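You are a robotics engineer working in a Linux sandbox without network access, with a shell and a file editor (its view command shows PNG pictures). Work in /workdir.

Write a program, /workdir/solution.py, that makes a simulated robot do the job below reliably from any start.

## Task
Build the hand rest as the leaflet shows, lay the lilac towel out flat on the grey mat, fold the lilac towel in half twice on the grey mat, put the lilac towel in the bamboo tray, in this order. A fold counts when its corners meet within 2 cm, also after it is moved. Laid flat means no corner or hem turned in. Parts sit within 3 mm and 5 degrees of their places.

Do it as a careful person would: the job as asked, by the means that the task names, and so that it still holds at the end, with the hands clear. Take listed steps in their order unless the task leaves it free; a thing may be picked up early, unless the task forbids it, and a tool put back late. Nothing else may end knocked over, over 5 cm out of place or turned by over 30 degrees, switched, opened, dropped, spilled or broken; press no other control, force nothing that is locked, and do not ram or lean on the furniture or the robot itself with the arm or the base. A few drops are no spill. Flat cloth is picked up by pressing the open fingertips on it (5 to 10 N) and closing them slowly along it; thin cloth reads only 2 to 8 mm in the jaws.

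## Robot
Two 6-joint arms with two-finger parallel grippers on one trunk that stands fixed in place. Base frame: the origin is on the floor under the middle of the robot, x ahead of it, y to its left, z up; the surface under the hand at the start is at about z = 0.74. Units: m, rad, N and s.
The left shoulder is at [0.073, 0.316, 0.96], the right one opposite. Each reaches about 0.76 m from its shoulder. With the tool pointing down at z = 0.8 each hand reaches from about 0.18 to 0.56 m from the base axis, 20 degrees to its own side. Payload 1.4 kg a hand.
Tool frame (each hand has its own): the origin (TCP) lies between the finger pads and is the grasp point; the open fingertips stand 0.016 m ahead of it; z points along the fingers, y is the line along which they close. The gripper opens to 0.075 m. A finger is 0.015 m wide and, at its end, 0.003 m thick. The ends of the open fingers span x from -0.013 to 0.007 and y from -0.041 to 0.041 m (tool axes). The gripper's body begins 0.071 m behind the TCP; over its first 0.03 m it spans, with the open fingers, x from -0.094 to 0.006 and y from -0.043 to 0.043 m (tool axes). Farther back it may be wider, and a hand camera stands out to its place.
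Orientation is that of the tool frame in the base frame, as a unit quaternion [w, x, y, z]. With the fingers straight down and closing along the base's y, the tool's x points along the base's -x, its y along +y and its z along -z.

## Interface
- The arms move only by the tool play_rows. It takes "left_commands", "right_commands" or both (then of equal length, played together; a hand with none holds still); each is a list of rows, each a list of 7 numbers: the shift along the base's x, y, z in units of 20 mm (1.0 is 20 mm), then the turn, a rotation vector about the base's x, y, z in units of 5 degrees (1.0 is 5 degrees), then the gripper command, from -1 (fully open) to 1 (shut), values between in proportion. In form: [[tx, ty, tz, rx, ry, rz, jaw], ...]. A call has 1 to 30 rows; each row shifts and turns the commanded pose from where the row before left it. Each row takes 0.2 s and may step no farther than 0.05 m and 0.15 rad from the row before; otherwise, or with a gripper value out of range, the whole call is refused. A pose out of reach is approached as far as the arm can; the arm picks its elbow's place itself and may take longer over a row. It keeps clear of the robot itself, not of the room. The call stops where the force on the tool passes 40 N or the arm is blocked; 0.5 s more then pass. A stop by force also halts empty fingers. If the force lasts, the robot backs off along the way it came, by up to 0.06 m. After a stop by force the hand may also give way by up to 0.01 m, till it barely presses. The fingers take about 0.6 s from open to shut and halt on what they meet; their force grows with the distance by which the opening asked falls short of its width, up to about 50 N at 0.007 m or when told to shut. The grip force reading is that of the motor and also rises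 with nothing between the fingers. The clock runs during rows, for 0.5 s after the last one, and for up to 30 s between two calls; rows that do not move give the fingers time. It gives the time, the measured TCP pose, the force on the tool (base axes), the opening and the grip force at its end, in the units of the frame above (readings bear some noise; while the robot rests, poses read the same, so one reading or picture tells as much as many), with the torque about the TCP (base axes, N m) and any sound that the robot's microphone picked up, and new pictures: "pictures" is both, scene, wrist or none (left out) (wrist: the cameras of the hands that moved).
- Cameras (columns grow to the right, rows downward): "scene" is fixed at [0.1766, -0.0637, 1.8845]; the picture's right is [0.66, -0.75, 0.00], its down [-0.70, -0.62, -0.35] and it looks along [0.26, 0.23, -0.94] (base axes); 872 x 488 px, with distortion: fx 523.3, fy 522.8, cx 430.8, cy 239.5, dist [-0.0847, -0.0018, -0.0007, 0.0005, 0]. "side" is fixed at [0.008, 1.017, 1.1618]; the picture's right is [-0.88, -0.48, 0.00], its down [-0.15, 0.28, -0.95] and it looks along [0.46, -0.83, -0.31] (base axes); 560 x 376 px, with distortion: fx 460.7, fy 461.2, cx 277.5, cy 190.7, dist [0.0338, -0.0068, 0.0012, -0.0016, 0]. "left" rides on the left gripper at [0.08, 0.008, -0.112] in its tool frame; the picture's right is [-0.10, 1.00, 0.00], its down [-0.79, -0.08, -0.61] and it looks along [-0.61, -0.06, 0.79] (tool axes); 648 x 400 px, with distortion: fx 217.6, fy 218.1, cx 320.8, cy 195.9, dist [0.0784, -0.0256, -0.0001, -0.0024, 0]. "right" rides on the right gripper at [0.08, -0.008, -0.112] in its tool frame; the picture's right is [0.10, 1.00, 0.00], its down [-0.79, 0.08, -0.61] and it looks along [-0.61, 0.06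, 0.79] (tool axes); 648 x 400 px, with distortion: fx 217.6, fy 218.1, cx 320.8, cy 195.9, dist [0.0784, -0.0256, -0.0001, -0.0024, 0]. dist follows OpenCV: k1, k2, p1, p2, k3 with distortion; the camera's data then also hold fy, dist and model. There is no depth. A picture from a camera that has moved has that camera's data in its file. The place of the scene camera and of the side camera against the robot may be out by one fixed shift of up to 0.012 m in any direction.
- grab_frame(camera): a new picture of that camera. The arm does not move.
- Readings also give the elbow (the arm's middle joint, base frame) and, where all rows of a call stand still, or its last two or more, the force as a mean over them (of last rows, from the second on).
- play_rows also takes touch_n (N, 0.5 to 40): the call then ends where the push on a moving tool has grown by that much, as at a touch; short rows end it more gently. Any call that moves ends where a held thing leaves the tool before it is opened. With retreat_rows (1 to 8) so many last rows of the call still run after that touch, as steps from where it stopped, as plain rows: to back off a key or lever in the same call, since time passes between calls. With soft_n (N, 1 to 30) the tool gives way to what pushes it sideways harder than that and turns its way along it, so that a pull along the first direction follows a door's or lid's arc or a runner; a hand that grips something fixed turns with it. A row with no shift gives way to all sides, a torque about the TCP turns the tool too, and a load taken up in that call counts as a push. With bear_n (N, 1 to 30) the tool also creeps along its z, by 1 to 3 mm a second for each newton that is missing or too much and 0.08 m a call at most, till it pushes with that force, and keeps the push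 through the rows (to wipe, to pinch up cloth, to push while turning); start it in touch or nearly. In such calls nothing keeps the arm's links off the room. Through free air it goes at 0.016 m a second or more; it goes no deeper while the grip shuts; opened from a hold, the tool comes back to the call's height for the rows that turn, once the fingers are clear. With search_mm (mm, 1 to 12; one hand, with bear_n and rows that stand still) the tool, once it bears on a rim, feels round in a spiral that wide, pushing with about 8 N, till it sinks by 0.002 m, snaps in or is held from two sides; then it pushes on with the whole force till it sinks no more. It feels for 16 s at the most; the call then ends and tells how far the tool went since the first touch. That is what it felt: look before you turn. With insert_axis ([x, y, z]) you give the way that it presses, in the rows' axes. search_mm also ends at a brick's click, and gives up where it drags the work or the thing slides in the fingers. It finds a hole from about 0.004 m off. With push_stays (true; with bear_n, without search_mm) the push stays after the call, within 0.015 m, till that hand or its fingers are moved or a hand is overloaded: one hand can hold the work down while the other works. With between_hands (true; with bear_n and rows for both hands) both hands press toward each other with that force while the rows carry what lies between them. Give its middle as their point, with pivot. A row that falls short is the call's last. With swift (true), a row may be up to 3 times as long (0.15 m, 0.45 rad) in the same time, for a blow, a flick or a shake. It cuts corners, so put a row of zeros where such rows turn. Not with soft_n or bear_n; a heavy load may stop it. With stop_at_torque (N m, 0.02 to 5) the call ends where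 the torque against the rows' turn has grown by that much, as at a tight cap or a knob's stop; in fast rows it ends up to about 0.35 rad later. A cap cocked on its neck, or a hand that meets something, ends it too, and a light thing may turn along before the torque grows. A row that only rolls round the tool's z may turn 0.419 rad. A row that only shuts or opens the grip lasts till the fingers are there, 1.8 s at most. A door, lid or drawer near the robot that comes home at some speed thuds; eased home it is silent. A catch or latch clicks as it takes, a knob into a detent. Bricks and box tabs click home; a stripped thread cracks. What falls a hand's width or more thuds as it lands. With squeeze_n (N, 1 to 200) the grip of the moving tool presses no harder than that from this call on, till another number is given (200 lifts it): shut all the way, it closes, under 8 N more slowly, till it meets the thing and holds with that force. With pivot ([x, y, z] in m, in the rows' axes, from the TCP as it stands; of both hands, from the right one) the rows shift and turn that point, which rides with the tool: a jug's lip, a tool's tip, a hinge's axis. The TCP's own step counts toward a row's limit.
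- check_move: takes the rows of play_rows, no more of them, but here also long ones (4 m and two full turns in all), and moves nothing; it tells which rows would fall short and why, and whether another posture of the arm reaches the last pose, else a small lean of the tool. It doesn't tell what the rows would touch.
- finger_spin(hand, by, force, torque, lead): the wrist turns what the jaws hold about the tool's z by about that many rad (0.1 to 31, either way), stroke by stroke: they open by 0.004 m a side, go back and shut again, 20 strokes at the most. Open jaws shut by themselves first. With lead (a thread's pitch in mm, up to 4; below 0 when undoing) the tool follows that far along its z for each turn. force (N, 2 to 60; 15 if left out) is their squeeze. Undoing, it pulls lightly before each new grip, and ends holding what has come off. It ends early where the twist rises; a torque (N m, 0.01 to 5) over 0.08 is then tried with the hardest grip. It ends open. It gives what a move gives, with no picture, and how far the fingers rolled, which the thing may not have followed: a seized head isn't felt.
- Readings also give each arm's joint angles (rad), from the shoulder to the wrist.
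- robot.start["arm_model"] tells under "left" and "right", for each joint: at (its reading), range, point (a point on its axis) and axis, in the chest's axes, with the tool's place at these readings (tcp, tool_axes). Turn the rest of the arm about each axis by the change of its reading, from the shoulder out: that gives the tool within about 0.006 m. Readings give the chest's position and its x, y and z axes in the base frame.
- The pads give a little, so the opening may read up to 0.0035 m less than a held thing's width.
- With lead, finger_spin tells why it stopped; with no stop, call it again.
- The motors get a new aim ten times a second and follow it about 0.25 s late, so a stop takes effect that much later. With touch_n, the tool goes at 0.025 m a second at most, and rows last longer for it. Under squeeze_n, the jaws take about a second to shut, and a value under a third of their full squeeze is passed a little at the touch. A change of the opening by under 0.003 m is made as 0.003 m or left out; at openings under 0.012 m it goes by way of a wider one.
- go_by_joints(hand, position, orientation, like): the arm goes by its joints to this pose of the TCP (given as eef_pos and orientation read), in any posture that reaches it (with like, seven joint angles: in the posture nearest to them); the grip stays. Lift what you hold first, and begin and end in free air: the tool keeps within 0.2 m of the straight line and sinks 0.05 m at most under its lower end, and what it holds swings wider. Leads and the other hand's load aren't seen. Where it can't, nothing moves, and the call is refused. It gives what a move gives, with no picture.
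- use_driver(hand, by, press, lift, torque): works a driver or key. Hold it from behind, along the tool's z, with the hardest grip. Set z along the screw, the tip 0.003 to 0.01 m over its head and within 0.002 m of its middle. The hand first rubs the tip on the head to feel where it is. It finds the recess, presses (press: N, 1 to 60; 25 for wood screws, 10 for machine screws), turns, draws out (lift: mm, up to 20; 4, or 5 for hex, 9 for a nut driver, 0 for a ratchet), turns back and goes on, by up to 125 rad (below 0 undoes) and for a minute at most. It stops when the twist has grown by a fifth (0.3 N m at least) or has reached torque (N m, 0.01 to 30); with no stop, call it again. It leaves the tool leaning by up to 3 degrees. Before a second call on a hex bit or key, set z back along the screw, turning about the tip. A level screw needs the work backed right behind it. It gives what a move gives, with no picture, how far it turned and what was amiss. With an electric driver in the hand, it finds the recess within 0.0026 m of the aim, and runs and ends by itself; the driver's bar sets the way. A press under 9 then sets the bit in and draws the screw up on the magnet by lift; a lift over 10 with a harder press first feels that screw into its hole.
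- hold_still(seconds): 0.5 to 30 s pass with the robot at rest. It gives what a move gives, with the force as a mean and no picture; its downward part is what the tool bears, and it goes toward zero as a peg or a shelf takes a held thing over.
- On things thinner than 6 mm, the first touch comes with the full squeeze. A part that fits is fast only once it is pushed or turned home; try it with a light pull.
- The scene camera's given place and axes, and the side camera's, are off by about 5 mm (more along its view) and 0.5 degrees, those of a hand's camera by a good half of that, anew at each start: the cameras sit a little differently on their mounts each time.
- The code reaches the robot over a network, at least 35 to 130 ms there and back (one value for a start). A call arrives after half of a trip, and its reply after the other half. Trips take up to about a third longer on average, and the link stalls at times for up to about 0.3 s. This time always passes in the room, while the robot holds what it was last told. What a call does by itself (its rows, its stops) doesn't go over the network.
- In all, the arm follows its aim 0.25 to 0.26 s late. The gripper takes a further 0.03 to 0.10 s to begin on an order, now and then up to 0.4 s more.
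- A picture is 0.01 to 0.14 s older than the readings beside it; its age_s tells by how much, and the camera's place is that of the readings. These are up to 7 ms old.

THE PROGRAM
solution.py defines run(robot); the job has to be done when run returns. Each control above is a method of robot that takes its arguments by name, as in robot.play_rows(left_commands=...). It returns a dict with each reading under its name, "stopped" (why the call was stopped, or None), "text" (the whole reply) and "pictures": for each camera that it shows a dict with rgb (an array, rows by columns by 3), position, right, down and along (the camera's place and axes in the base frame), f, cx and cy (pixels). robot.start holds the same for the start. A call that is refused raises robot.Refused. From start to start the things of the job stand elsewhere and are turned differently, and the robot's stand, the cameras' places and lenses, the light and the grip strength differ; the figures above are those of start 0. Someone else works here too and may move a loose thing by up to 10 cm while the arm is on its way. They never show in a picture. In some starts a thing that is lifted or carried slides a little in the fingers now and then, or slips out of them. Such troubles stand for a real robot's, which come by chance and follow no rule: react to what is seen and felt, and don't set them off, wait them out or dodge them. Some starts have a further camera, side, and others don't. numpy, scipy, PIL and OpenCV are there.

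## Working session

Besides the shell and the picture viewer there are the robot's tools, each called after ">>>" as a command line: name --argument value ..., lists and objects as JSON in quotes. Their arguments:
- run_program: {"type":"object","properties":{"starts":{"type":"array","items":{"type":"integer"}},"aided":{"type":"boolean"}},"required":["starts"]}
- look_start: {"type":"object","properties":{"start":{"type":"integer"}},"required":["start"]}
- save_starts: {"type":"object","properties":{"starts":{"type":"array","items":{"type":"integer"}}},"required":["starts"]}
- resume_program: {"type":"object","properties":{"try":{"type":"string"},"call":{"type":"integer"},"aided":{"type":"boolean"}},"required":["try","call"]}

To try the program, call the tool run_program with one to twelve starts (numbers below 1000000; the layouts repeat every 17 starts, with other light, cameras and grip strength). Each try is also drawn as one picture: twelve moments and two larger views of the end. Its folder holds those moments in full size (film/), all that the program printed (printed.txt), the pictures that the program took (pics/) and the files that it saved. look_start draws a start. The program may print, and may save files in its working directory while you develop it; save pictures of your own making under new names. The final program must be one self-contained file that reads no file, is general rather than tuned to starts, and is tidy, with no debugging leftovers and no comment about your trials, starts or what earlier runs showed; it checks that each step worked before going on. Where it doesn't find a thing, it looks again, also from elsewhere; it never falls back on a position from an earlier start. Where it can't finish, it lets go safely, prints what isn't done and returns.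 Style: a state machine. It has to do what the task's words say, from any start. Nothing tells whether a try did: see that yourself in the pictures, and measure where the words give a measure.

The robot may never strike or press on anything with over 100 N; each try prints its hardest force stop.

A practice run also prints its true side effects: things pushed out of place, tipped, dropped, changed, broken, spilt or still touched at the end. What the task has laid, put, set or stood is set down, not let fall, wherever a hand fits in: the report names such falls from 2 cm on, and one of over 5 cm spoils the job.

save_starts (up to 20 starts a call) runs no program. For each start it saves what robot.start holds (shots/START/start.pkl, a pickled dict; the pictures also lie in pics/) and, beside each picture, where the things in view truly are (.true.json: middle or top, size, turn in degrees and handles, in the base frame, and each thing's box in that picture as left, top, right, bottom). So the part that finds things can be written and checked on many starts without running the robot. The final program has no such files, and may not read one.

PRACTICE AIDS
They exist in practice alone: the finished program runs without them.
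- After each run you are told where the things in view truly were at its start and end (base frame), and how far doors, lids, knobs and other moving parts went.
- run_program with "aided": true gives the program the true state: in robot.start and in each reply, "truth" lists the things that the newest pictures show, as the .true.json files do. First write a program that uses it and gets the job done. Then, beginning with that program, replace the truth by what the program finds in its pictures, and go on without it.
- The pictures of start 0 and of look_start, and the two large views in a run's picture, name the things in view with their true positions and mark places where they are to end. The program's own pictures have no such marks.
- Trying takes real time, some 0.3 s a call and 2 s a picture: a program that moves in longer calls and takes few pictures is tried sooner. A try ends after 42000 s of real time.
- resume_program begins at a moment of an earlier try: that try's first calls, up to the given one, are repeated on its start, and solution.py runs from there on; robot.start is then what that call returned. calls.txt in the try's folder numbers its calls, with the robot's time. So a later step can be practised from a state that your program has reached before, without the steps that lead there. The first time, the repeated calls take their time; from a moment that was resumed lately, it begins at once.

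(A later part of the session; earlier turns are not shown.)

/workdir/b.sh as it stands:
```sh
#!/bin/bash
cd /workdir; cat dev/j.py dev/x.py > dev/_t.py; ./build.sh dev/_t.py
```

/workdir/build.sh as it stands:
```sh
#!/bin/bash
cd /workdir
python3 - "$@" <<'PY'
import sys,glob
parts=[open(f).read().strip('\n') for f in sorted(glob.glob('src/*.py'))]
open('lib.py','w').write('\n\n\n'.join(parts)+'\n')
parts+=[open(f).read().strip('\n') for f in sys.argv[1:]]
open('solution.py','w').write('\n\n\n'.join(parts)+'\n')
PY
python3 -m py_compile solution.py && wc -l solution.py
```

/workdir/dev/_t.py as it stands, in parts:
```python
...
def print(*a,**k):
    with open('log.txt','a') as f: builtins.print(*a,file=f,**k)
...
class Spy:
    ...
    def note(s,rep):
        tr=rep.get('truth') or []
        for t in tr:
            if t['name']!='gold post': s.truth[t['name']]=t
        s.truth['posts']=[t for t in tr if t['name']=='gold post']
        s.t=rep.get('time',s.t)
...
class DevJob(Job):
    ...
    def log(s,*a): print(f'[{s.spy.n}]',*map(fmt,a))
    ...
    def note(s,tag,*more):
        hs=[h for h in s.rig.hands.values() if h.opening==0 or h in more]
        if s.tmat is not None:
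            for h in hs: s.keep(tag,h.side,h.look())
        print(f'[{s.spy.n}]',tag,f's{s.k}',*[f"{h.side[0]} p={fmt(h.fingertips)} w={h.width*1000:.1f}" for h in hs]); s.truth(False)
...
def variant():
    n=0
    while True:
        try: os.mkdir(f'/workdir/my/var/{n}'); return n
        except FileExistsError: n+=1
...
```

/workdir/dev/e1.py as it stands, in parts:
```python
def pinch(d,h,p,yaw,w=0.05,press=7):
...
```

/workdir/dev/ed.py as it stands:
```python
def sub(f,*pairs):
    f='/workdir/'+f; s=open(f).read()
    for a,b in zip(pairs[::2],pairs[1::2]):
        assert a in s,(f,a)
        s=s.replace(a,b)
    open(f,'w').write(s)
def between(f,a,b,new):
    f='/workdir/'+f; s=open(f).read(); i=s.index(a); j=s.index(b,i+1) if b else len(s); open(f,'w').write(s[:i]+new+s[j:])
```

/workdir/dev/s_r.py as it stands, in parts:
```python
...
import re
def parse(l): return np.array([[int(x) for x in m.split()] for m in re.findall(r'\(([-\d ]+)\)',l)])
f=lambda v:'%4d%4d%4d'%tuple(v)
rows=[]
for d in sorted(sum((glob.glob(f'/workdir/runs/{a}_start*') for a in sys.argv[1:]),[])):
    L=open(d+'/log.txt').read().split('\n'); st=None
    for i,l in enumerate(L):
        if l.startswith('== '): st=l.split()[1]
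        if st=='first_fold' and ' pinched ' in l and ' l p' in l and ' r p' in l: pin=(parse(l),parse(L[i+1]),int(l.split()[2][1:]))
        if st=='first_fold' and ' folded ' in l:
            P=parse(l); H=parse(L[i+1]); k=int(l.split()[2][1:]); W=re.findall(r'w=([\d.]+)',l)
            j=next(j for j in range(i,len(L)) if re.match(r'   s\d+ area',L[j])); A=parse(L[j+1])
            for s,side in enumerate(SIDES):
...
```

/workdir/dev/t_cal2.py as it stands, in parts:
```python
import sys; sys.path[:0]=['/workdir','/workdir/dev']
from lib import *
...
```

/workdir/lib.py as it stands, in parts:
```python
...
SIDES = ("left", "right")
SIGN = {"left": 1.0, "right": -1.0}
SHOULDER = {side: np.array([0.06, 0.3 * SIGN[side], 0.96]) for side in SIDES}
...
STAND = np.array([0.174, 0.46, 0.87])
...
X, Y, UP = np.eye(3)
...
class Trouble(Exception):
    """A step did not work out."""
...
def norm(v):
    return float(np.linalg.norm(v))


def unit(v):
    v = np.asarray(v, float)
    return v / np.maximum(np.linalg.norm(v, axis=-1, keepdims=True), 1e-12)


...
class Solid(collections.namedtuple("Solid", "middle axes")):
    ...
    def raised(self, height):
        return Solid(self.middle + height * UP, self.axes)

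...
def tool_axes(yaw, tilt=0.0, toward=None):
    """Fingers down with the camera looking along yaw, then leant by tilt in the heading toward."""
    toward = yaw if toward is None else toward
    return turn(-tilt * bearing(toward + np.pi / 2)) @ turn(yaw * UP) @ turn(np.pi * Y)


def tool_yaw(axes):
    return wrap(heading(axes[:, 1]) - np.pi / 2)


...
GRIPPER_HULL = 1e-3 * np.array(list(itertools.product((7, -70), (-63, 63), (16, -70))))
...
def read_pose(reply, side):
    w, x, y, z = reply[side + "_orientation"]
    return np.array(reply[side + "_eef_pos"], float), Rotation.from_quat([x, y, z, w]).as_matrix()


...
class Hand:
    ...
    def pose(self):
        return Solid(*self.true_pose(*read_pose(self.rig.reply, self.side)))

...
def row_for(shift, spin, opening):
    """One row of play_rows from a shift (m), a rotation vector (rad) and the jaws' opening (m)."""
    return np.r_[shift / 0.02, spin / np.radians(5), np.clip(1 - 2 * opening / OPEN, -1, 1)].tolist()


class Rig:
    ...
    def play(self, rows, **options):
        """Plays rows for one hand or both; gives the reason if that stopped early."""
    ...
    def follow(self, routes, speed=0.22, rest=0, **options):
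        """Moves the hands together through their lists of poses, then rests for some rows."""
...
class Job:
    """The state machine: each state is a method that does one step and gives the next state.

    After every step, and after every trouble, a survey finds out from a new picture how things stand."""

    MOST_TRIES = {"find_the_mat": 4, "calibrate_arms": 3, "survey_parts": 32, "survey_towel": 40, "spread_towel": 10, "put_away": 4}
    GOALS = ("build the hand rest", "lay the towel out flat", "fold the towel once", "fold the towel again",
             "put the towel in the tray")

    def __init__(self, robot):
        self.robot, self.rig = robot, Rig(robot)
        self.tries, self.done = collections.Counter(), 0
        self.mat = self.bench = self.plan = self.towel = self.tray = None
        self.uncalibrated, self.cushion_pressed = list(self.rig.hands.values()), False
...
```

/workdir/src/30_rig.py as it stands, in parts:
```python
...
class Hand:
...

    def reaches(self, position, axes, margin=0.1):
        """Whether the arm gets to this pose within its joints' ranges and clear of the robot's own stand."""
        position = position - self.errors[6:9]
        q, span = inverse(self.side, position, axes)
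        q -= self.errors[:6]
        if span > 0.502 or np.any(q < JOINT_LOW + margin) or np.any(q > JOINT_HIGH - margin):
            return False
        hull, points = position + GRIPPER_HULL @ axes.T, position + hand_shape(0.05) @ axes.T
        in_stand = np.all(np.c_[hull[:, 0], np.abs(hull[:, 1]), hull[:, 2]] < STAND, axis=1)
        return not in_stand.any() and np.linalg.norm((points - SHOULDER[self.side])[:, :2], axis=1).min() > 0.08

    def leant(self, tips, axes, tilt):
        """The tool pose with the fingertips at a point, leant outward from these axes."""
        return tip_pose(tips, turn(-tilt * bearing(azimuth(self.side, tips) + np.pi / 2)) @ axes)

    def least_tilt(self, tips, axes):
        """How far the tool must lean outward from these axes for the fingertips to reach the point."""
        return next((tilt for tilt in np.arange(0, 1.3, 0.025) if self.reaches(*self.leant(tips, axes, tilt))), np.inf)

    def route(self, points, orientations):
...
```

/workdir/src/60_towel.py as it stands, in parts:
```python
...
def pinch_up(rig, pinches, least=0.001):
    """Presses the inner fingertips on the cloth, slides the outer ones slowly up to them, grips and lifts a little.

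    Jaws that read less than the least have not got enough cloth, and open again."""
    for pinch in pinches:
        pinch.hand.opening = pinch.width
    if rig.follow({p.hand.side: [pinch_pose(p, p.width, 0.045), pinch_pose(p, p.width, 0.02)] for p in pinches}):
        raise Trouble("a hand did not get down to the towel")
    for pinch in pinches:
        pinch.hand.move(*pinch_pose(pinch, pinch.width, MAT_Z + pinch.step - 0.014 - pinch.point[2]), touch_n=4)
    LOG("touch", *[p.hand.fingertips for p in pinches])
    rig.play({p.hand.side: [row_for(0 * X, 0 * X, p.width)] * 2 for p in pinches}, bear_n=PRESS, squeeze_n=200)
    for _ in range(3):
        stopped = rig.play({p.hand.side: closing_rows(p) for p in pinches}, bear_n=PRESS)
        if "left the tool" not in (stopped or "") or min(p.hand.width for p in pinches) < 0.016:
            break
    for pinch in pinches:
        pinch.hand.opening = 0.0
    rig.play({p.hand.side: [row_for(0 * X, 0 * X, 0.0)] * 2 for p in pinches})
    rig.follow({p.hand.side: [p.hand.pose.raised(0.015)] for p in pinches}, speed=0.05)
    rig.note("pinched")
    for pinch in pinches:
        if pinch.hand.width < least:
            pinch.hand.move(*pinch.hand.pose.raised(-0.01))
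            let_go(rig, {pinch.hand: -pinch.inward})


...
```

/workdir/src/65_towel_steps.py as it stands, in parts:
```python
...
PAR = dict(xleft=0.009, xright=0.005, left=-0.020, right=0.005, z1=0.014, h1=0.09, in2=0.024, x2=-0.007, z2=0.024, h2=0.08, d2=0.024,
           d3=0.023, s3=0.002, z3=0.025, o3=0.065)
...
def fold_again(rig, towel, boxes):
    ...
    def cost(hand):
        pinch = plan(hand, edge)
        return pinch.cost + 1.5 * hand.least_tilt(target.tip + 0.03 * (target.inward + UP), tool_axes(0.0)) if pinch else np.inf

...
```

View /workdir/my/a.png

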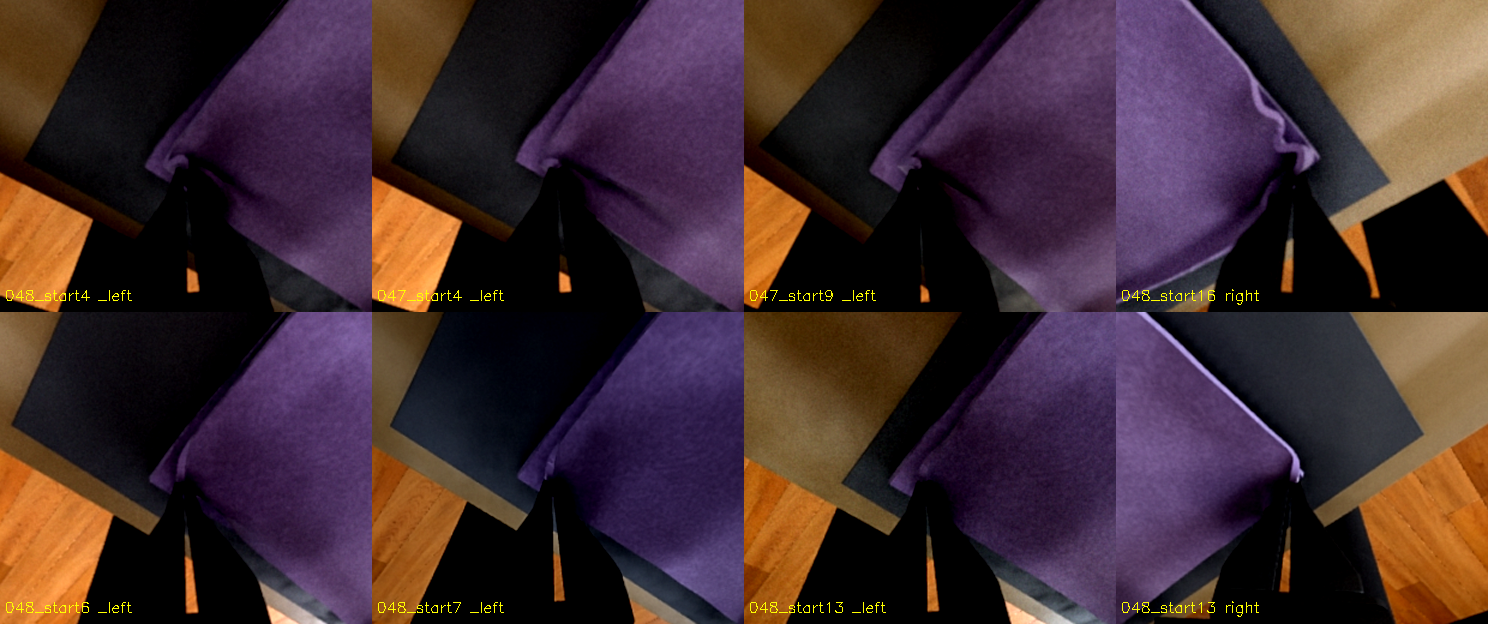

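```bash
cd /workdir && cat > dev/s_p.py <<'EOF'
from vis import *
import re
def parse(l): return np.array([[int(x) for x in m.split()] for m in re.findall(r'\(([-\d ]+)\)',l)])
rows=[]
for d in sorted(sum((glob.glob(f'/workdir/runs/{a}_start*') for a in sys.argv[1:]),[])):
    L=open(d+'/log.txt').read().split('\n'); st=None
    for i,l in enumerate(L):
        if l.startswith('== '): st=l.split()[1]; first=None; n=0
        if l.startswith('     T open') and st=='survey_towel': flat=parse(l)
        if st=='first_fold' and ' touch ' in l: n+=1; first=parse(l); call=int(l[1:].split(']')[0])
        if st=='first_fold' and ' pinched ' in l: pin=(parse(l),parse(L[i+1]),int(l.split()[2][1:]))
        if st=='first_fold' and ' folded ' in l and n==1:
            P=parse(l); H=parse(L[i+1]); W=re.findall(r'w=([\d.]+)',l)
            j=next(j for j in range(i,len(L)) if re.match(r'   s\d+ area',L[j])); A=parse(L[j+1])
            for s,side in enumerate(SIDES):
                o=np.argsort(-H[:,1]*SIGN[side])[:2]; t,b=o[np.argsort(-H[o,2])]; m=np.array([1,SIGN[side],1])
                R=np.array([[-.707,-.707,0],[.707,-.707,0],[0,0,1]])
                e=R@((first[s]-flat[t])*m); e2=R@((pin[0][s]-flat[t])*m); h=R@((H[t]-P[s])*m); c=R@((pin[1][t]-pin[0][s])*m); en=(A[t]-P[s])*m
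                rows.append((-en[0],f"{d[-11:].replace('start',''):8s}{side[0]} w{W[s]} touch in{e[0]:4.0f} side{e[1]:4.0f} z{first[s][2]} | shut in{e2[0]:4.0f} side{e2[1]:4.0f} z{pin[0][s][2]} | tip in{c[0]:4.0f} side{c[1]:4.0f} z{c[2]:3.0f} | end {en[0]} {en[1]} s{pin[2]-1+s} r{norm((first[s]/1000-SHOULDER[side])[:2]):.2f}"))
for r in sorted(rows): print(r[1])
EOF
python3 dev/s_p.py 047 048 | awk 'NR%3==0 || NR>38'; python3 - <<'EOF'
import cv2,glob,numpy as np
L=[('048_start4',44),('047_start4',47),('047_start9',35),('048_start16',45),('048_start6',39),('048_start7',34),('048_start13',39),('048_start13',40)]
ims=[]
for d,k in L:
    f=glob.glob(f'/workdir/runs/{d}/s{k:03d}_*.png')[0]; x=cv2.imread(f)[120:224,262:386]; x=cv2.resize(x,(372,312),interpolation=cv2.INTER_CUBIC)
    x=np.clip((x.astype(float)-15)*1.8,0,255).astype(np.uint8)
    cv2.putText(x,f'{d} {f[-16:-4]}',(4,300),0,.5,(0,255,255),1); ims.append(x)
cv2.imwrite('/workdir/my/a.png',np.vstack([np.hstack(ims[:4]),np.hstack(ims[4:])]))
EOF
```

```text
/048_0  r w2.1 touch in   3 side   3 z746 | shut in  18 side   4 z757 | tip in  -1 side  -3 z  3 | end -3.0 9.0 s35 r0.54
/047_3  r w2.3 touch in   4 side  -1 z747 | shut in  18 side   6 z754 | tip in   1 side  -6 z  3 | end -4.0 12.0 s43 r0.61
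047_12  r w1.5 touch in   1 side   1 z746 | shut in  13 side   4 z756 | tip in   3 side  -3 z  3 | end -5.0 8.0 s38 r0.56
/047_9  r w2.6 touch in   4 side   0 z747 | shut in  19 side   1 z753 | tip in  -2 side  -2 z  4 | end -6.0 8.0 s62 r0.52
/048_4  r w2.0 touch in   4 side  -1 z745 | shut in  19 side   1 z750 | tip in  -1 side   1 z  0 | end -7.0 11.0 s45 r0.49
/048_1  r w2.1 touch in   5 side   1 z748 | shut in  20 side   4 z752 | tip in  -1 side  -4 z  1 | end -8.0 10.0 s53 r0.59
/048_6  l w2.1 touch in   1 side   1 z746 | shut in  15 side   6 z751 | tip in   1 side  -6 z  1 | end -10.0 12.0 s39 r0.55
/047_3  l w2.1 touch in   5 side   1 z748 | shut in  19 side   6 z753 | tip in   1 side  -4 z -1 | end -11.0 8.0 s42 r0.58
047_11  r w1.5 touch in  -4 side   7 z747 | shut in   8 side  11 z752 | tip in   8 side -12 z  0 | end -11.0 20.0 s36 r0.56
/048_0  l w2.4 touch in   6 side   1 z747 | shut in  22 side   1 z757 | tip in  -2 side  -2 z  6 | end -13.0 9.0 s34 r0.49
/048_2  l w2.5 touch in   4 side   2 z747 | shut in  18 side   8 z754 | tip in   1 side  -3 z  0 | end -14.0 9.0 s36 r0.61
048_13  l w2.1 touch in   4 side   0 z745 | shut in  18 side   3 z750 | tip in  -1 side  -1 z  3 | end -14.0 14.0 s39 r0.55
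048_15  l w2.0 touch in   9 side   2 z747 | shut in  23 side   8 z753 | tip in  -1 side  -2 z -1 | end -18.0 10.0 s49 r0.58
047_12  l w1.5 touch in   3 side   0 z747 | shut in  18 side   2 z756 | tip in   2 side  -1 z -1 | end -19.0 6.0 s37 r0.53
048_16  l w2.0 touch in  -4 side  18 z748 | shut in   8 side  24 z755 | tip in  11 side -24 z  0 | end -20.0 20.0 s44 r0.55
/048_2  r w2.2 touch in   2 side   1 z747 | shut in  16 side   6 z751 | tip in  -1 side  -3 z  3 | end -23.0 11.0 s37 r0.59
048_15  r w1.7 touch in   1 side   4 z748 | shut in  14 side  13 z753 | tip in   2 side -13 z -3 | end -26.0 10.0 s50 r0.65
/047_4  l w2.2 touch in   1 side   5 z751 | shut in  16 side   6 z759 | tip in  -3 side  -1 z -6 | end -29.0 8.0 s75 r0.51
/048_4  l w2.5 touch in   3 side   3 z751 | shut in  19 side   5 z758 | tip in  -3 side  -1 z -4 | end -29.0 7.0 s44 r0.50
/047_9  l w2.2 touch in   4 side   1 z747 | shut in  18 side   3 z750 | tip in   0 side  -1 z -1 | end -30.0 6.0 s35 r0.51
048_16  r w2.2 touch in   4 side  -1 z749 | shut in  18 side   5 z755 | tip in  -1 side   0 z -4 | end -31.0 7.0 s45 r0.61
/047_4  l w2.2 touch in   1 side   0 z750 | shut in  18 side   1 z757 | tip in  -1 side   1 z -3 | end -33.0 5.0 s47 r0.50
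```

View /workdir/my/a.png

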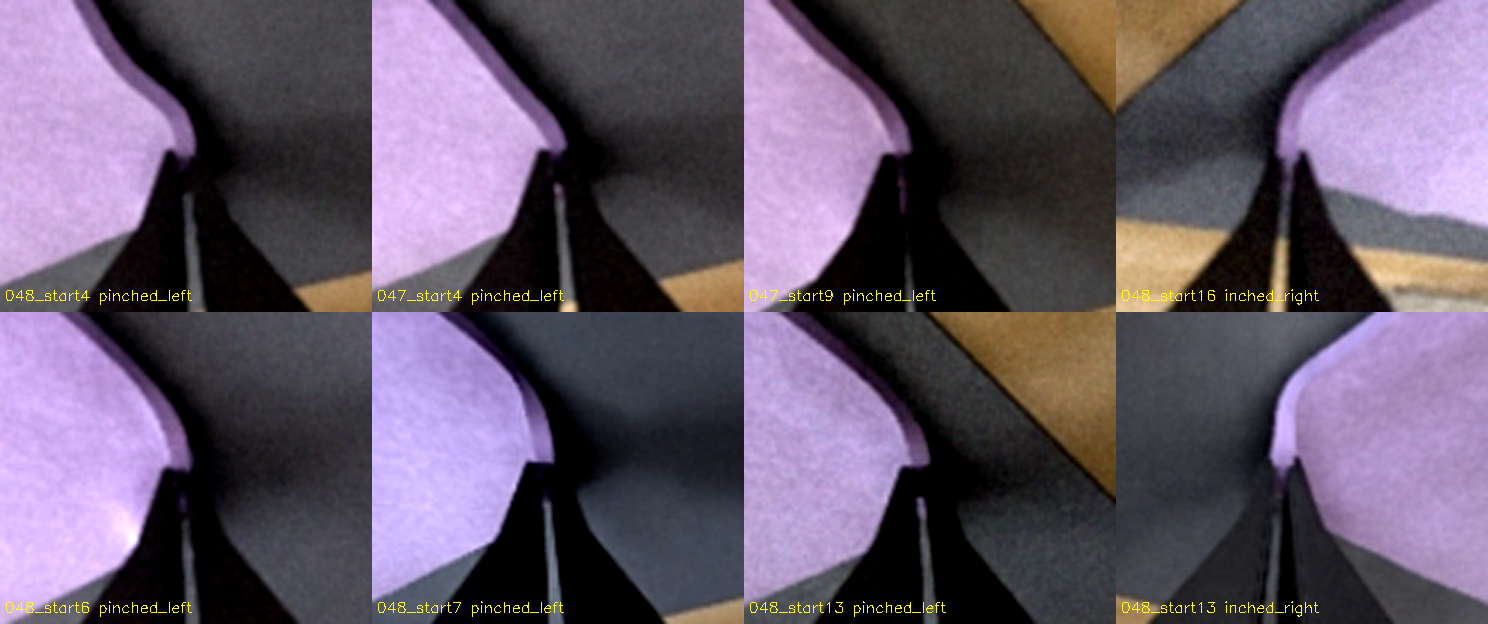

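```bash
cd /workdir && awk '/== first_fold/{c=1} /== second_fold/{c=0} c' runs/048_start4/log.txt | cut -c1-170; sed -n '275,283p' runs/048_start4/calls.txt | cut -c1-140
cat > dev/x.py <<'EOF'
def probe(s):
    rig=s.rig; s.done=2; s.folds=1
    for h in rig.hands.values(): h.opening=0.0
    rig.note('folded')
    outward={rig.left:unit([-1,1,0]),rig.right:unit([-1,-1,0])}
    last=0.002
    for w in (0.008,0.014,0.022,0.036):
        rig.play({h.side:[row_for((w-last)/2*a,0*X,w)]*1+[row_for(0*X,0*X,w)]*2 for h,a in outward.items()}); last=w
        for h in outward: h.opening=w
        rig.note('open%d'%(w*1000),*outward)
    rig.follow({h.side:[h.pose.raised(0.03)] for h in outward},speed=0.1); rig.note('up',*outward)
DevJob.probe=probe
_i=DevJob.__init__
def init(s,robot):
    _i(s,robot); s.first='probe'
DevJob.__init__=init
EOF
./b.sh
```

```text
== first_fold call 262 t=368.7 real=806
[264] look left (235 125 745) (-8 -1 -0) 0.706
[265] look right (236 -164 745) (0 3 -0) 0.815
[267] look left (533 127 745) (-6 5 -0) 0.893
[268] look right (533 -174 745) (-4 -2 -0) 0.887
[271] touch (529 121 751) (528 -170 745)
[277] pinched s45 l p=(519 108 758) w=2.5 r p=(518 -158 750) w=2.2
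     T open 0.98 (519 -158 750) (237 -162 748) (234 124 747) (520 111 754) gaps [282, 400, 269, 286, 393, 286]
[279] off (5 -0 1) (3 1 1)
[281] folded s47 l p=(249 104 756) w=2.5 r p=(244 -158 756) w=2.0
     T open 0.47 (245 -157 755) (234 -162 744) (233 124 744) (248 107 761) gaps [12, 281, 264, 286, 269, 22]
== survey_towel call 283 t=400.2 real=938
[286] tray 0.498 (559 -338) 0
[286] rectangle (148 300 145 299) 0.0068 0.00106
   s48 area 0.51
     T open 0.5 (237 -169 754) (234 -162 745) (235 123 746) (220 111 746) gaps [7, 292, 280, 285, 273, 19]
275 392.2 s play_rows
276 392.2 s grab_frame
277 392.3 s grab_frame
278 396.4 s play_rows
279 397.4 s play_rows
280 397.4 s grab_frame
281 397.5 s grab_frame
282 398.9 s play_rows
283 400.2 s play_rows
2379 solution.py
```

>>> resume_program --try "048_start4" --call 279 --aided true

```text
start 4: the program ran to its end; ended at 404 s after 17 calls; force stops 0; side effects: hr towel is still touched; picture: runs/049_start4/film.png
truly, at the start (base frame, m): hand rest foot middle [0.438, 0.254, 0.749], turned 3.0 degrees; wrist cushion middle [0.497, 0.426, 0.76], turned 62.0 degrees; gold post middle [0.285, 0.263, 0.772], turned -144.0 degrees; gold post middle [0.32, 0.411, 0.772], turned -6.0 degrees; gold post middle [0.262, 0.48, 0.772], turned 33.0 degrees; lilac towel middle [0.353, -0.375, 0.76], its own corners [[0.427, -0.286, 0.743], [0.387, -0.411, 0.743], [0.424, -0.462, 0.746], [0.212, -0.331, 0.751]], 34% lying open; grey mat top [0.412, 0.0, 0.741], turned -90.0 degrees; tray top [0.577, -0.33, 0.745], turned -90.0 degrees; leaflet middle [0.74, 0.274, 0.873], turned -83.0 degrees
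truly, at the end (base frame, m): hand rest foot middle [0.41, 0.541, 0.749], turned 33.0 degrees; wrist cushion middle [0.41, 0.54, 0.821], turned 33.0 degrees; gold post middle [0.351, 0.503, 0.779], turned -96.0 degrees; gold post middle [0.469, 0.579, 0.779], turned 5.0 degrees; gold post middle [0.411, 0.541, 0.779], turned 25.0 degrees; lilac towel middle [0.329, -0.013, 0.748], its own corners [[0.259, -0.16, 0.751], [0.257, -0.153, 0.744], [0.258, 0.133, 0.744], [0.265, 0.122, 0.759]], 49% lying open; grey mat top [0.412, 0.0, 0.741], turned -90.0 degrees; tray top [0.577, -0.33, 0.745], turned -90.0 degrees; bamboo tray middle [0.577, -0.33, 0.752], turned -90.0 degrees
```

```bash
cd /workdir && cut -c1-150 runs/049_start4/log.txt; python3 - <<'EOF'
import cv2,glob,numpy as np
ims=[]
for f in sorted(glob.glob('/workdir/runs/049_start4/s*left.png')):
    x=cv2.imread(f)[60:240,215:435]; x=cv2.resize(x,(440,360),interpolation=cv2.INTER_CUBIC)
    x=np.clip((x.astype(float)-15)*2.2,0,255).astype(np.uint8)
    cv2.putText(x,f[-20:-4],(4,350),0,.5,(0,255,255),1); ims.append(x)
cv2.imwrite('/workdir/my/a.png',np.vstack([np.hstack(ims[:3]),np.hstack(ims[3:])]))
EOF
```

```text
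resumed /workdir/my/state/4_400.2.pkl 397.4
== probe call 283 t=397.4 real=0
[285] folded s2 l p=(249 104 756) w=2.5 r p=(244 -158 756) w=2.0
     T open 0.47 (245 -157 755) (234 -162 744) (233 124 744) (248 107 761) gaps [12, 281, 264, 286, 269, 22]
[288] open8 s4 l p=(243 108 756) w=7.3 r p=(241 -161 756) w=8.1
     T open 0.48 (241 -161 757) (234 -162 744) (233 124 744) (242 111 760) gaps [7, 285, 272, 286, 273, 15]
[291] open14 s6 l p=(241 110 756) w=14.6 r p=(238 -164 755) w=14.0
     T open 0.49 (237 -166 757) (234 -162 744) (233 124 744) (240 114 758) gaps [5, 290, 280, 286, 276, 12]
[294] open22 s8 l p=(239 113 756) w=22.4 r p=(235 -166 755) w=22.1
     T open 0.49 (235 -169 750) (234 -162 744) (233 124 744) (240 114 758) gaps [7, 293, 283, 286, 276, 12]
[297] open36 s10 l p=(234 117 756) w=36.4 r p=(232 -169 755) w=36.1
     T open 0.49 (236 -169 751) (234 -162 744) (233 124 744) (241 113 759) gaps [7, 293, 282, 286, 275, 13]
   !stop 298 stopped in row 1 (right hand): the arm was blocked (hand on the robot's body); the commanded pose is now the measured one
[300] up s12 l p=(235 117 756) w=36.4 r p=(232 -169 755) w=36.1
     T open 0.49 (236 -169 751) (234 -162 744) (234 124 744) (241 113 759) gaps [7, 293, 282, 286, 275, 13]
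```

View /workdir/my/a.png

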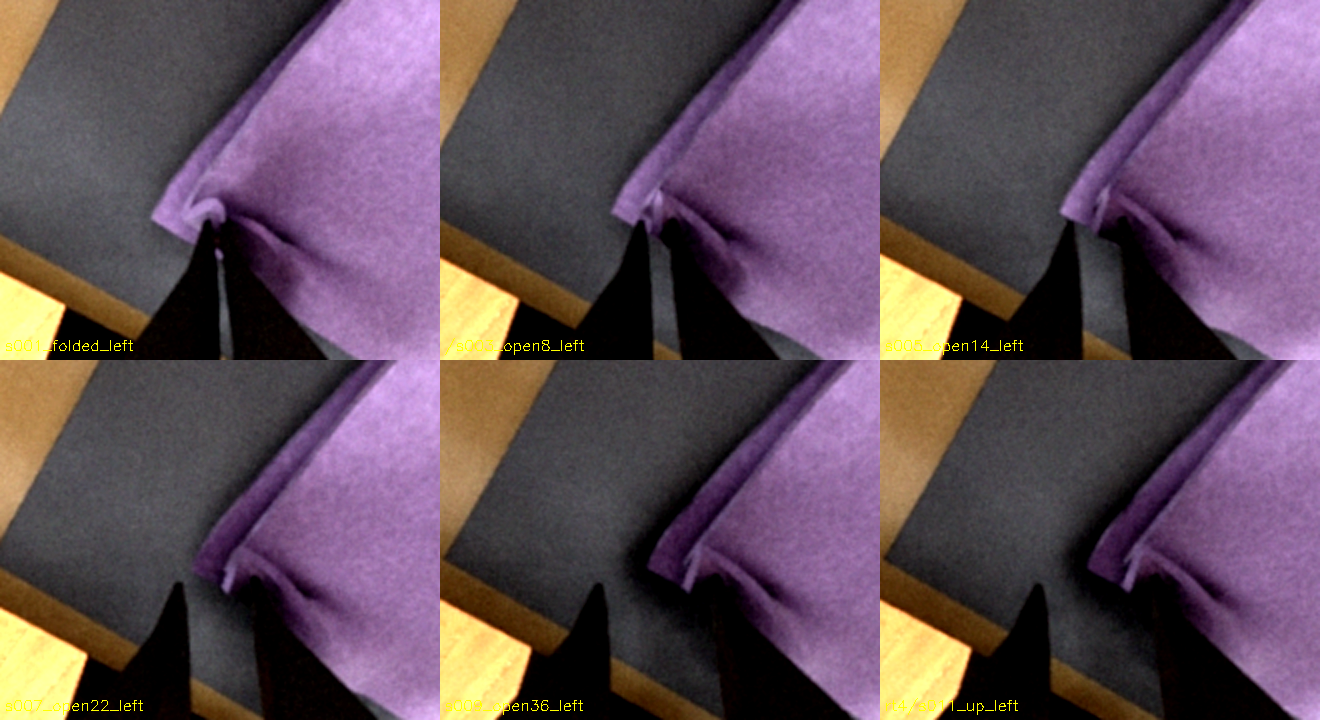

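```bash
cd /workdir && grep -c "blocked" runs/04[78]*/texts.txt | grep -v ":0"; grep -A16 "^--- 298 " runs/049_start4/texts.txt | cut -c1-200 | grep -v "^left\|force\|moment\|width"; python3 - <<'EOF'
import sys; sys.path.insert(0,'/workdir')
from lib import *
import re
t=open('/workdir/runs/049_start4/texts.txt').read().split('--- 298')[1]
g=lambda k:np.array(eval(re.search(k+r': (\[.*\])',t).group(1)))
for s in SIDES:
    p,a=read_pose({s+'_eef_pos':g(s+'_eef_pos'),s+'_orientation':g(s+'_orientation')},s)
    print(s,p,np.round(p+GRIPPER_HULL@a.T,3)[:,0].min(),np.degrees(tool_yaw(a)),a[:,2])
EOF
grep -n "least_tilt" src/*.py | cut -c1-120
```

```text
runs/048_start4/texts.txt:1
--- 298 play_rows {'left_commands': 2, 'right_commands': 2}
time: 403.8
right_eef_pos: [0.2576, -0.1599, 0.7714]
right_orientation: [0.014, 0.927, -0.374, 0.007]
right_joint angles: [0.815, 0.281, 0.0, 2.464, 0.417, 1.593, -1.56]
left [0.2617 0.1369 0.7718] 0.167 -137.11269824789636 [-0.0256449   0.05439282 -0.99819024]
right [ 0.2576 -0.1599  0.7714] 0.163 136.04263792839708 [ 0.00250738 -0.03120917 -0.99950973]
src/30_rig.py:126:    def least_tilt(self, tips, axes):
src/30_rig.py:132:        tilts = [self.least_tilt(*step) for step in zip(points, orientations)]
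src/40_calib.py:166:        if tilt + hand.least_tilt(tips, axes) < 0.8:
src/60_towel.py:58:        tips -= 0.1 * min(0.6, hand.least_tilt(tips, tool_axes(yaw))) * bearing(azimuth(hand.side, ti
src/65_towel_steps.py:65:        if hand.least_tilt(goal, axes) < 0.75 and clearance(goal[None] + 0.02 * UP, boxes) > 0.
src/65_towel_steps.py:125:                    if hand.least_tilt(end, tool_axes(yaw)) < 0.3), pinch.yaw)
src/65_towel_steps.py:161:        return pinch.cost + 1.5 * hand.least_tilt(target.tip + 0.03 * (target.inward + UP), to
src/65_towel_steps.py:203:                   if hand.least_tilt(end + length * inward + 0.25 * UP, axes) < 0.9), 0.12)
```

```bash
cd /workdir && cat > /tmp/e3.py <<'EOF'
import sys; sys.path.insert(0,'/workdir/dev')
from ed import *
sub('src/30_rig.py',
'def reaches(self, position, axes, margin=0.1):','def reaches(self, position, axes, margin=0.1, room=0.0):',
'hull[:, 2]] < STAND, axis=1)','hull[:, 2]] < STAND + room, axis=1)',
'''        """How far the tool must lean outward from these axes for the fingertips to reach the point."""
        return next((tilt for tilt in np.arange(0, 1.3, 0.025) if self.reaches(*self.leant(tips, axes, tilt))), np.inf)
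''','''        """How far the fingers must point outward (or inward, below zero) from these axes to reach the point."""
        return next((tilt for tilt in sorted(np.arange(-0.45, 1.3, 0.025), key=abs)
                     if self.reaches(*self.leant(tips, axes, tilt), room=0.014)), np.inf)
''',
'''        tilts = [self.least_tilt(*step) for step in zip(points, orientations)]
        if np.inf in tilts:
            raise Trouble("the way is out of the %s hand's reach" % self.side)
        return [self.leant(*step) for step in zip(points, orientations, ndimage.maximum_filter1d(tilts, 3))]
''','''        tilts = np.array([self.least_tilt(*step) for step in zip(points, orientations)])
        if np.inf in tilts:
            raise Trouble("the way is out of the %s hand's reach" % self.side)
        tilts = np.where(tilts < -0.01, tilts, ndimage.maximum_filter1d(tilts, 3))
        return [self.leant(*step) for step in zip(points, orientations, tilts)]
''')
sub('src/60_towel.py','min(0.6, hand.least_tilt(tips, tool_axes(yaw)))','np.clip(hand.least_tilt(tips, tool_axes(yaw)), 0.0, 0.6)',
'''    LOG("touch", *[p.hand.fingertips for p in pinches])
''','''    LOG("touch", *[p.hand.fingertips for p in pinches])
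''',
'''    for _ in range(3):
        stopped = rig.play({p.hand.side: closing_rows''','''    LOG("bear", *[p.hand.fingertips for p in pinches])
    for _ in range(3):
        stopped = rig.play({p.hand.side: closing_rows''',
'''    rig.follow({p.hand.side: [p.hand.pose.raised(0.015)] for p in pinches}, speed=0.05)
''','''    LOG("shut", *[p.hand.fingertips for p in pinches])
    rig.follow({p.hand.side: [p.hand.pose.raised(0.015)] for p in pinches}, speed=0.05)
''')
sub('src/65_towel_steps.py','if hand.least_tilt(end, tool_axes(yaw)) < 0.3), pinch.yaw)','if abs(hand.least_tilt(end, tool_axes(yaw))) < 0.35), pinch.yaw)',
'1.5 * hand.least_tilt(target.tip + 0.03 * (target.inward + UP), tool_axes(0.0))','1.5 * abs(hand.least_tilt(target.tip + 0.03 * (target.inward + UP), tool_axes(0.0)))')
EOF
python3 /tmp/e3.py; sed -n 158,174p src/40_calib.py
rm -rf my/var/*; cat > dev/x.py <<'EOF'
V=variant(); PAR.update([dict(z1=0.024),dict(z1=0.019),dict(z1=0.03)][V%3]); print('variant',V,PAR)
DevJob.STOP=staticmethod(lambda n:n in('second_fold','spread_towel'))
EOF
./b.sh
```

```text
def calibrate(hand, mat):
    """Looks at the mat from many postures, and learns how the arm and its camera truly stand."""
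    rig, sign, shots = hand.rig, SIGN[hand.side], []
    hand.opening = OPEN
    for dx, dy, dz, yaw, tilt in MAT_VIEWS:
        tips = mat[:3] + [dx, sign * dy, dz - TIP]
        axes = tool_axes(azimuth(hand.side, tips) + sign * yaw, tilt, azimuth(hand.side, tips))
        if tilt + hand.least_tilt(tips, axes) < 0.8:
            rig.follow({hand.side: hand.swing(*hand.route([tips], [axes])[0])})
            shots.append((rig.grab(hand.side), rig.reply))
    rig.park(hand)
    hand.mount, mount_share = fit_mount(hand.side, shots)
    hand.errors, arm_share = fit_arm(hand, shots, mat)
    rig.greys[hand.side] = mat_colour([hand.corrected(*shot) for shot in shots], mat)
    LOG("cal", hand.side, len(shots), mount_share, arm_share)
    return min(mount_share, arm_share) > 0.7
2369 solution.py
```

>>> resume_program --try "048_start4" --call 259 --aided true

```text
start 4: the program ran to its end; ended at 403 s after 27 calls; force stops 0; side effects: none; picture: runs/050_start4/film.png
truly, at the start (base frame, m): hand rest foot middle [0.438, 0.254, 0.749], turned 3.0 degrees; wrist cushion middle [0.497, 0.426, 0.76], turned 62.0 degrees; gold post middle [0.285, 0.263, 0.772], turned -144.0 degrees; gold post middle [0.32, 0.411, 0.772], turned -6.0 degrees; gold post middle [0.262, 0.48, 0.772], turned 33.0 degrees; lilac towel middle [0.353, -0.375, 0.76], its own corners [[0.427, -0.286, 0.743], [0.387, -0.411, 0.743], [0.424, -0.462, 0.746], [0.212, -0.331, 0.751]], 34% lying open; grey mat top [0.412, 0.0, 0.741], turned -90.0 degrees; tray top [0.577, -0.33, 0.745], turned -90.0 degrees; leaflet middle [0.74, 0.274, 0.873], turned -83.0 degrees
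truly, at the end (base frame, m): hand rest foot middle [0.41, 0.541, 0.749], turned 33.0 degrees; wrist cushion middle [0.41, 0.54, 0.821], turned 33.0 degrees; gold post middle [0.351, 0.503, 0.779], turned -96.0 degrees; gold post middle [0.469, 0.579, 0.779], turned 5.0 degrees; gold post middle [0.411, 0.541, 0.779], turned 25.0 degrees; lilac towel middle [0.329, -0.013, 0.749], its own corners [[0.256, -0.162, 0.753], [0.26, -0.153, 0.744], [0.26, 0.135, 0.747], [0.252, 0.128, 0.757]], 50% lying open; grey mat top [0.412, 0.0, 0.741], turned -90.0 degrees; tray top [0.577, -0.33, 0.745], turned -90.0 degrees
```

>>> resume_program --try "048_start4" --call 259 --aided true

```text
start 4: the program ran to its end; ended at 404 s after 27 calls; force stops 0; side effects: none; picture: runs/051_start4/film.png
truly, at the start (base frame, m): hand rest foot middle [0.438, 0.254, 0.749], turned 3.0 degrees; wrist cushion middle [0.497, 0.426, 0.76], turned 62.0 degrees; gold post middle [0.285, 0.263, 0.772], turned -144.0 degrees; gold post middle [0.32, 0.411, 0.772], turned -6.0 degrees; gold post middle [0.262, 0.48, 0.772], turned 33.0 degrees; lilac towel middle [0.353, -0.375, 0.76], its own corners [[0.427, -0.286, 0.743], [0.387, -0.411, 0.743], [0.424, -0.462, 0.746], [0.212, -0.331, 0.751]], 34% lying open; grey mat top [0.412, 0.0, 0.741], turned -90.0 degrees; tray top [0.577, -0.33, 0.745], turned -90.0 degrees; leaflet middle [0.74, 0.274, 0.873], turned -83.0 degrees
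truly, at the end (base frame, m): hand rest foot middle [0.41, 0.541, 0.749], turned 33.0 degrees; wrist cushion middle [0.41, 0.54, 0.821], turned 33.0 degrees; gold post middle [0.469, 0.579, 0.779], turned 5.0 degrees; lilac towel middle [0.33, -0.014, 0.749], its own corners [[0.257, -0.162, 0.753], [0.26, -0.153, 0.744], [0.259, 0.133, 0.747], [0.254, 0.125, 0.756]], 49% lying open; grey mat top [0.412, 0.0, 0.741], turned -90.0 degrees; tray top [0.577, -0.33, 0.745], turned -90.0 degrees
```

```bash
cd /workdir && python3 dev/s_r.py 050 051; grep -h "touch\|bear\|shut\|!" runs/05[01]*/log.txt
```

```text
/050_4  r w2.0 pinch T-p   0   1   0 | p-B   5  -3  17 | T-p   1  -1   0 | jump -10  13 -12 | end-p  -9  12 -12 | T-B  -4   9   9 | yaw  133   73 p 242-159 765 s5
/051_4  r w2.0 pinch T-p   0   1   3 | p-B   5  -3  11 | T-p   2   0   2 | jump -10  12  -9 | end-p  -8  12  -7 | T-B  -3   9   9 | yaw  133   73 p 242-159 760 s5
/051_4  l w2.2 pinch T-p   0   3  -4 | p-B  10 -19  14 | T-p  -3   2   5 | jump -12   9  -9 | end-p -15  11  -4 | T-B  -5  -8   9 | yaw  136   39 p 245 105 760 s4
/050_4  l w2.2 pinch T-p   1   2  -4 | p-B   8 -21  19 | T-p  -3   1   4 | jump -13  13 -13 | end-p -16  14  -9 | T-B  -8  -7  10 | yaw  136   40 p 244 105 766 s4
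[271] touch (528 121 751) (529 -169 745)
[272] bear (528 121 750) (528 -169 743)
[274] shut (517 109 751) (518 -158 743)
[271] touch (528 121 752) (528 -169 745)
[272] bear (528 121 750) (528 -168 744)
[274] shut (515 108 751) (518 -156 743)
```

```bash
cd /workdir && grep -v "share foot\|\] rim\|\] over\|\] pressed\|\] took" runs/048_start10/log.txt | sed -n '12,400p' | cut -c1-200 | awk '!(/^     T/ && $0==last){print} /^     T/{last=$0}' | sed -n 1,78p
```

```text
     T st foot(479 255 751)y3t1 cushion(468 417 760)y105t0 (295 211 772)t0 (330 329 772)t0 (284 300 772)t0
== survey_parts call 60 t=88.2 real=99
   s4 ([False, False, False], [1, 1, 1])
     T st foot(486 254 749)y4t0 cushion(468 417 760)y105t0 (295 211 772)t0 (330 329 772)t0 (284 300 772)t0
== fit_post call 62 t=92.2 real=105
[64] post <333.0 329.4 772.6 | 0.0 0.0 -0.0> plan(from <331.2 329.6 772.5 | 0.0 0.0 6.2> to <556.5 258.2 780.0 | 0.0 0.0 -4.8> lift 0.035 cost 0.10 w 0.021)
     T st foot(486 254 749)y4t0 cushion(468 417 760)y105t0 (295 211 772)t0 (331 329 773)t0 (284 300 772)t0
   !stop 74 stopped in row 4 (left hand): the held thing left the tool; the commanded pose is now the measured one
[77] trouble s5
     T st foot(486 254 749)y4t0 cushion(468 417 760)y105t0 (295 211 772)t0 (410 326 751)t90 (284 300 772)t0
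fit post: the post was stopped on its way
== recover call 77 t=115.9 real=127
== survey_parts call 78 t=119.1 real=129
   s6 ([False, False, False], [0, 1, 1])
== stand_post call 79 t=119.1 real=133
[81] post <414.7 325.6 751.0 | 0.1 90.0 -0.1> plan(from <412.2 326.6 751.0 | 0.0 90.0 0.0> to <379.2 410.6 772.5 | -145.6 105.8 0.0> lift 0.012 cost 0.15 w 0.021)
     T st foot(486 254 749)y4t0 cushion(468 417 760)y105t0 (295 211 772)t0 (411 327 751)t90 (284 300 772)t0
[95] stood s8 l p=(379 408 796) w=20.8
     T st foot(486 254 749)y4t0 cushion(444 422 768)y107t90 (295 211 772)t0 (378 412 780)t178 (284 300 772)t0
== survey_parts call 97 t=146.3 real=165
   s9 ([False, False, False], [1, 1, 1])
     T st foot(486 254 749)y4t0 cushion(444 422 768)y107t90 (295 211 772)t0 (378 411 772)t180 (284 300 772)t0
== fit_post call 99 t=149.9 real=170
[101] post <378.2 411.4 772.6 | -0.0 0.0 0.0> plan(from <376.2 413.6 772.5 | 0.0 0.0 19.8> to <556.5 258.2 780.0 | 0.0 0.0 49.2> lift 0.06 cost 0.00 w 0.021)
     T st foot(486 254 749)y4t0 cushion(444 422 768)y107t90 (295 211 772)t0 (378 411 773)t180 (284 300 772)t0
     T st foot(486 254 749)y4t0 cushion(444 422 768)y107t90 (295 211 772)t0 (555 258 800)t180 (284 300 772)t0
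     T st foot(486 254 749)y4t0 cushion(444 422 768)y107t90 (295 211 772)t0 (557 259 779)t180 (284 300 772)t0
== survey_parts call 126 t=184.9 real=213
   s13 ([False, False, True], [1, 1])
== fit_post call 128 t=189.5 real=219
[130] post <297.3 210.8 772.6 | -0.0 0.0 0.0> plan(from <295.2 209.6 772.5 | 0.0 0.0 -21.0> to <486.6 253.5 780.0 | 0.0 0.0 -6.2> lift 0.035 cost 0.00 w 0.021)
     T st foot(486 254 749)y4t0 cushion(444 422 768)y107t90 (296 211 773)t0 (557 259 779)t180 (284 300 772)t0
   !stop 135 stopped in row 2 (left hand): the held thing left the tool; the commanded pose is now the measured one
[137] trouble s14
     T st foot(486 254 749)y4t0 cushion(444 422 768)y107t90 (290 216 773)t0 (557 259 779)t180 (284 300 772)t0
fit post: the post is not in the hand
== recover call 137 t=203.8 real=233
== survey_parts call 138 t=207.8 real=236
   s15 ([False, False, True], [1, 1])
== fit_post call 139 t=207.8 real=238
[141] post <291.9 215.7 772.6 | -0.0 0.0 0.0> plan(from <289.2 215.6 772.5 | 0.0 0.0 -20.2> to <486.6 253.4 780.0 | 0.0 0.0 -6.2> lift 0.035 cost 0.00 w 0.021)
     T st foot(486 254 749)y4t0 cushion(444 422 768)y107t90 (290 217 773)t0 (557 259 779)t180 (284 300 772)t0
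     T st foot(486 254 749)y4t0 cushion(444 422 768)y107t90 (488 257 799)t0 (557 259 779)t180 (284 300 772)t0
     T st foot(486 254 749)y4t0 cushion(444 422 768)y107t90 (486 254 780)t0 (557 259 779)t180 (284 300 772)t0
== survey_parts call 163 t=239.4 real=277
   s19 ([False, True, True], [1])
== fit_post call 165 t=243.8 real=282
[167] post <286.6 299.7 772.6 | -0.0 0.0 -0.0> plan(from <283.2 302.6 772.5 | 0.0 0.0 0.7> to <416.7 248.8 780.0 | 0.0 0.0 -8.2> lift 0.035 cost 0.00 w 0.021)
     T st foot(486 254 749)y4t0 cushion(444 422 768)y107t90 (486 254 780)t0 (557 259 779)t180 (284 301 773)t0
   !stop 175 stopped in row 2 (left hand): the held thing left the tool; the commanded pose is now the measured one
[177] trouble s20
     T st foot(486 254 749)y4t0 cushion(444 422 768)y107t90 (486 254 780)t0 (557 259 779)t180 (283 299 773)t1
fit post: the post is not in the hand
== recover call 177 t=260.3 real=299
== survey_parts call 178 t=263.9 real=302
   s21 ([False, True, True], [1])
     T st foot(486 254 749)y4t0 cushion(444 422 768)y107t90 (486 254 780)t0 (557 259 779)t180 (283 300 773)t0
== fit_post call 179 t=263.9 real=304
[181] post <285.4 298.6 772.6 | -0.0 0.0 0.0> plan(from <283.2 299.6 772.5 | 0.0 0.0 -0.1> to <416.7 248.8 780.0 | 0.0 0.0 -8.2> lift 0.035 cost 0.00 w 0.021)
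     T st foot(486 254 749)y4t0 cushion(444 422 768)y107t90 (486 254 780)t0 (557 259 779)t180 (283 299 773)t0
     T st foot(486 254 749)y4t0 cushion(444 422 768)y107t90 (486 254 780)t0 (557 259 779)t180 (416 248 798)t0
     T st foot(486 254 749)y4t0 cushion(444 422 768)y107t90 (486 254 779)t0 (557 259 779)t180 (416 249 780)t0
== survey_parts call 203 t=295.9 real=345
   s25 ([True, True, True], [])
     T st foot(486 254 749)y4t0 cushion(444 422 768)y107t90 (486 254 780)t0 (557 259 779)t180 (416 249 780)t0
== fit_cushion call 205 t=299.7 real=350
[207] foot <487.3 253.9 749.8 | 0.0 0.1 3.9>
[208] foot s26 l p=(461 247 824) w=74.9
[210] share cushion 0.471 (-3 -3 -7)
[210] trouble s26
fit cushion: the cushion is not where it was
== recover call 210 t=309.9 real=361
== survey_parts call 211 t=315.6 real=365
   s27 ([True, True, True], [])
== fit_cushion call 212 t=315.6 real=368
[214] foot <487.2 253.2 749.8 | 0.0 0.0 3.8>
[215] foot s28 l p=(462 249 823) w=74.9
[217] share cushion 0.48 (-2 -0 -2)
```

```bash
cd /workdir && awk '/^--- (8[2-9]|9[0-7]) /{c=1} /^--- 98 /{c=0} c' runs/048_start10/texts.txt | grep "^---\|left_eef_pos\|left_orient\|left_force\|ound\|time" | paste -sd' ' | sed 's/--- /\n/g' | sed 's/left_//g; s/play_rows//' | cut -c1-200; ls runs/048_start10/film; sed -n '/^def lying_grips/,/^def post_spots/p' src/57_assembly.py | head -3
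```

```text
82  {'commands': 2} time: 126.0 eef_pos: [0.3767, 0.3105, 0.7911] orientation: [0.254, 0.022, 0.967, 0.008] force: [0.3, 0.4, 0.6] 
83  {'commands': 2} time: 127.0 eef_pos: [0.3771, 0.3117, 0.7904] orientation: [0.257, 0.019, 0.966, 0.007] force: [0.5, -0.6, 0.9] 
84  {'commands': 2} time: 128.0 eef_pos: [0.3813, 0.3111, 0.793] orientation: [0.261, 0.019, 0.965, 0.007] force: [-0.8, 0.1, 0.3] 
85  {'commands': 2} time: 129.0 eef_pos: [0.3787, 0.3095, 0.792] orientation: [0.255, 0.018, 0.967, 0.01] force: [0.3, -0.7, -0.6] 
86  {'commands': 1, 'touch_n': 5} time: 130.9 eef_pos: [0.3767, 0.3125, 0.7605] orientation: [0.254, 0.017, 0.967, 0.007] force: [0.4, 0.2, 0.3] 
87  {'commands': 1, 'squeeze_n': 40} time: 132.7 eef_pos: [0.3778, 0.3117, 0.76] orientation: [0.255, 0.018, 0.967, 0.006] force: [-2.0, 0.0, 4.6] 
88 grab_frame {'camera': 'left'} 
89  {'commands': 2} time: 133.8 eef_pos: [0.3766, 0.3112, 0.7902] orientation: [0.253, 0.019, 0.967, 0.006] force: [0.5, 0.3, -1.3] 
90  {'commands': 24} time: 139.2 eef_pos: [0.3512, 0.406, 0.8] orientation: [0.281, 0.687, -0.531, 0.408] force: [-0.6, -1.5, 0.8] 
91  {'commands': 2} time: 140.1 eef_pos: [0.3521, 0.4072, 0.7979] orientation: [0.29, 0.69, -0.522, 0.409] force: [-0.3, -1.0, 0.5] 
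92  {'commands': 2} time: 141.1 eef_pos: [0.3514, 0.4053, 0.7983] orientation: [0.291, 0.69, -0.518, 0.414] force: [-0.3, 0.7, -0.9] 
93  {'commands': 2} time: 142.1 eef_pos: [0.3519, 0.4066, 0.799] orientation: [0.289, 0.688, -0.52, 0.415] force: [0.5, 0.1, -1.7] 
94  {'commands': 1, 'touch_n': 4} time: 143.2 eef_pos: [0.3517, 0.4066, 0.797] orientation: [0.293, 0.687, -0.517, 0.418] force: [0.1, 1.3, 1.7] 
95 grab_frame {'camera': 'left'} 
96  {'commands': 4} time: 144.8 eef_pos: [0.3517, 0.4062, 0.7969] orientation: [0.291, 0.688, -0.516, 0.419] force: [-0.1, 0.0, 0.7] 
97  {'commands': 5} time: 146.3 eef_pos: [0.3536, 0.4045, 0.8614] orientation: [0.288, 0.689, -0.517, 0.418] force: [0.7, 1.3, -1.6]
00_0s.png
01_23s.png
02_60s.png
03_77s.png
04_98s.png
05_133s.png
06_158s.png
07_208s.png
08_258s.png
09_300s.png
10_396s.png
11_428s.png
def lying_grips(post):
    """Across a lying post by either end, with the tool leaning along it one way or the other."""
    for half, tilt in itertools.product((0.0, np.pi), np.arange(-0.65, 0.8, 0.05)):
```

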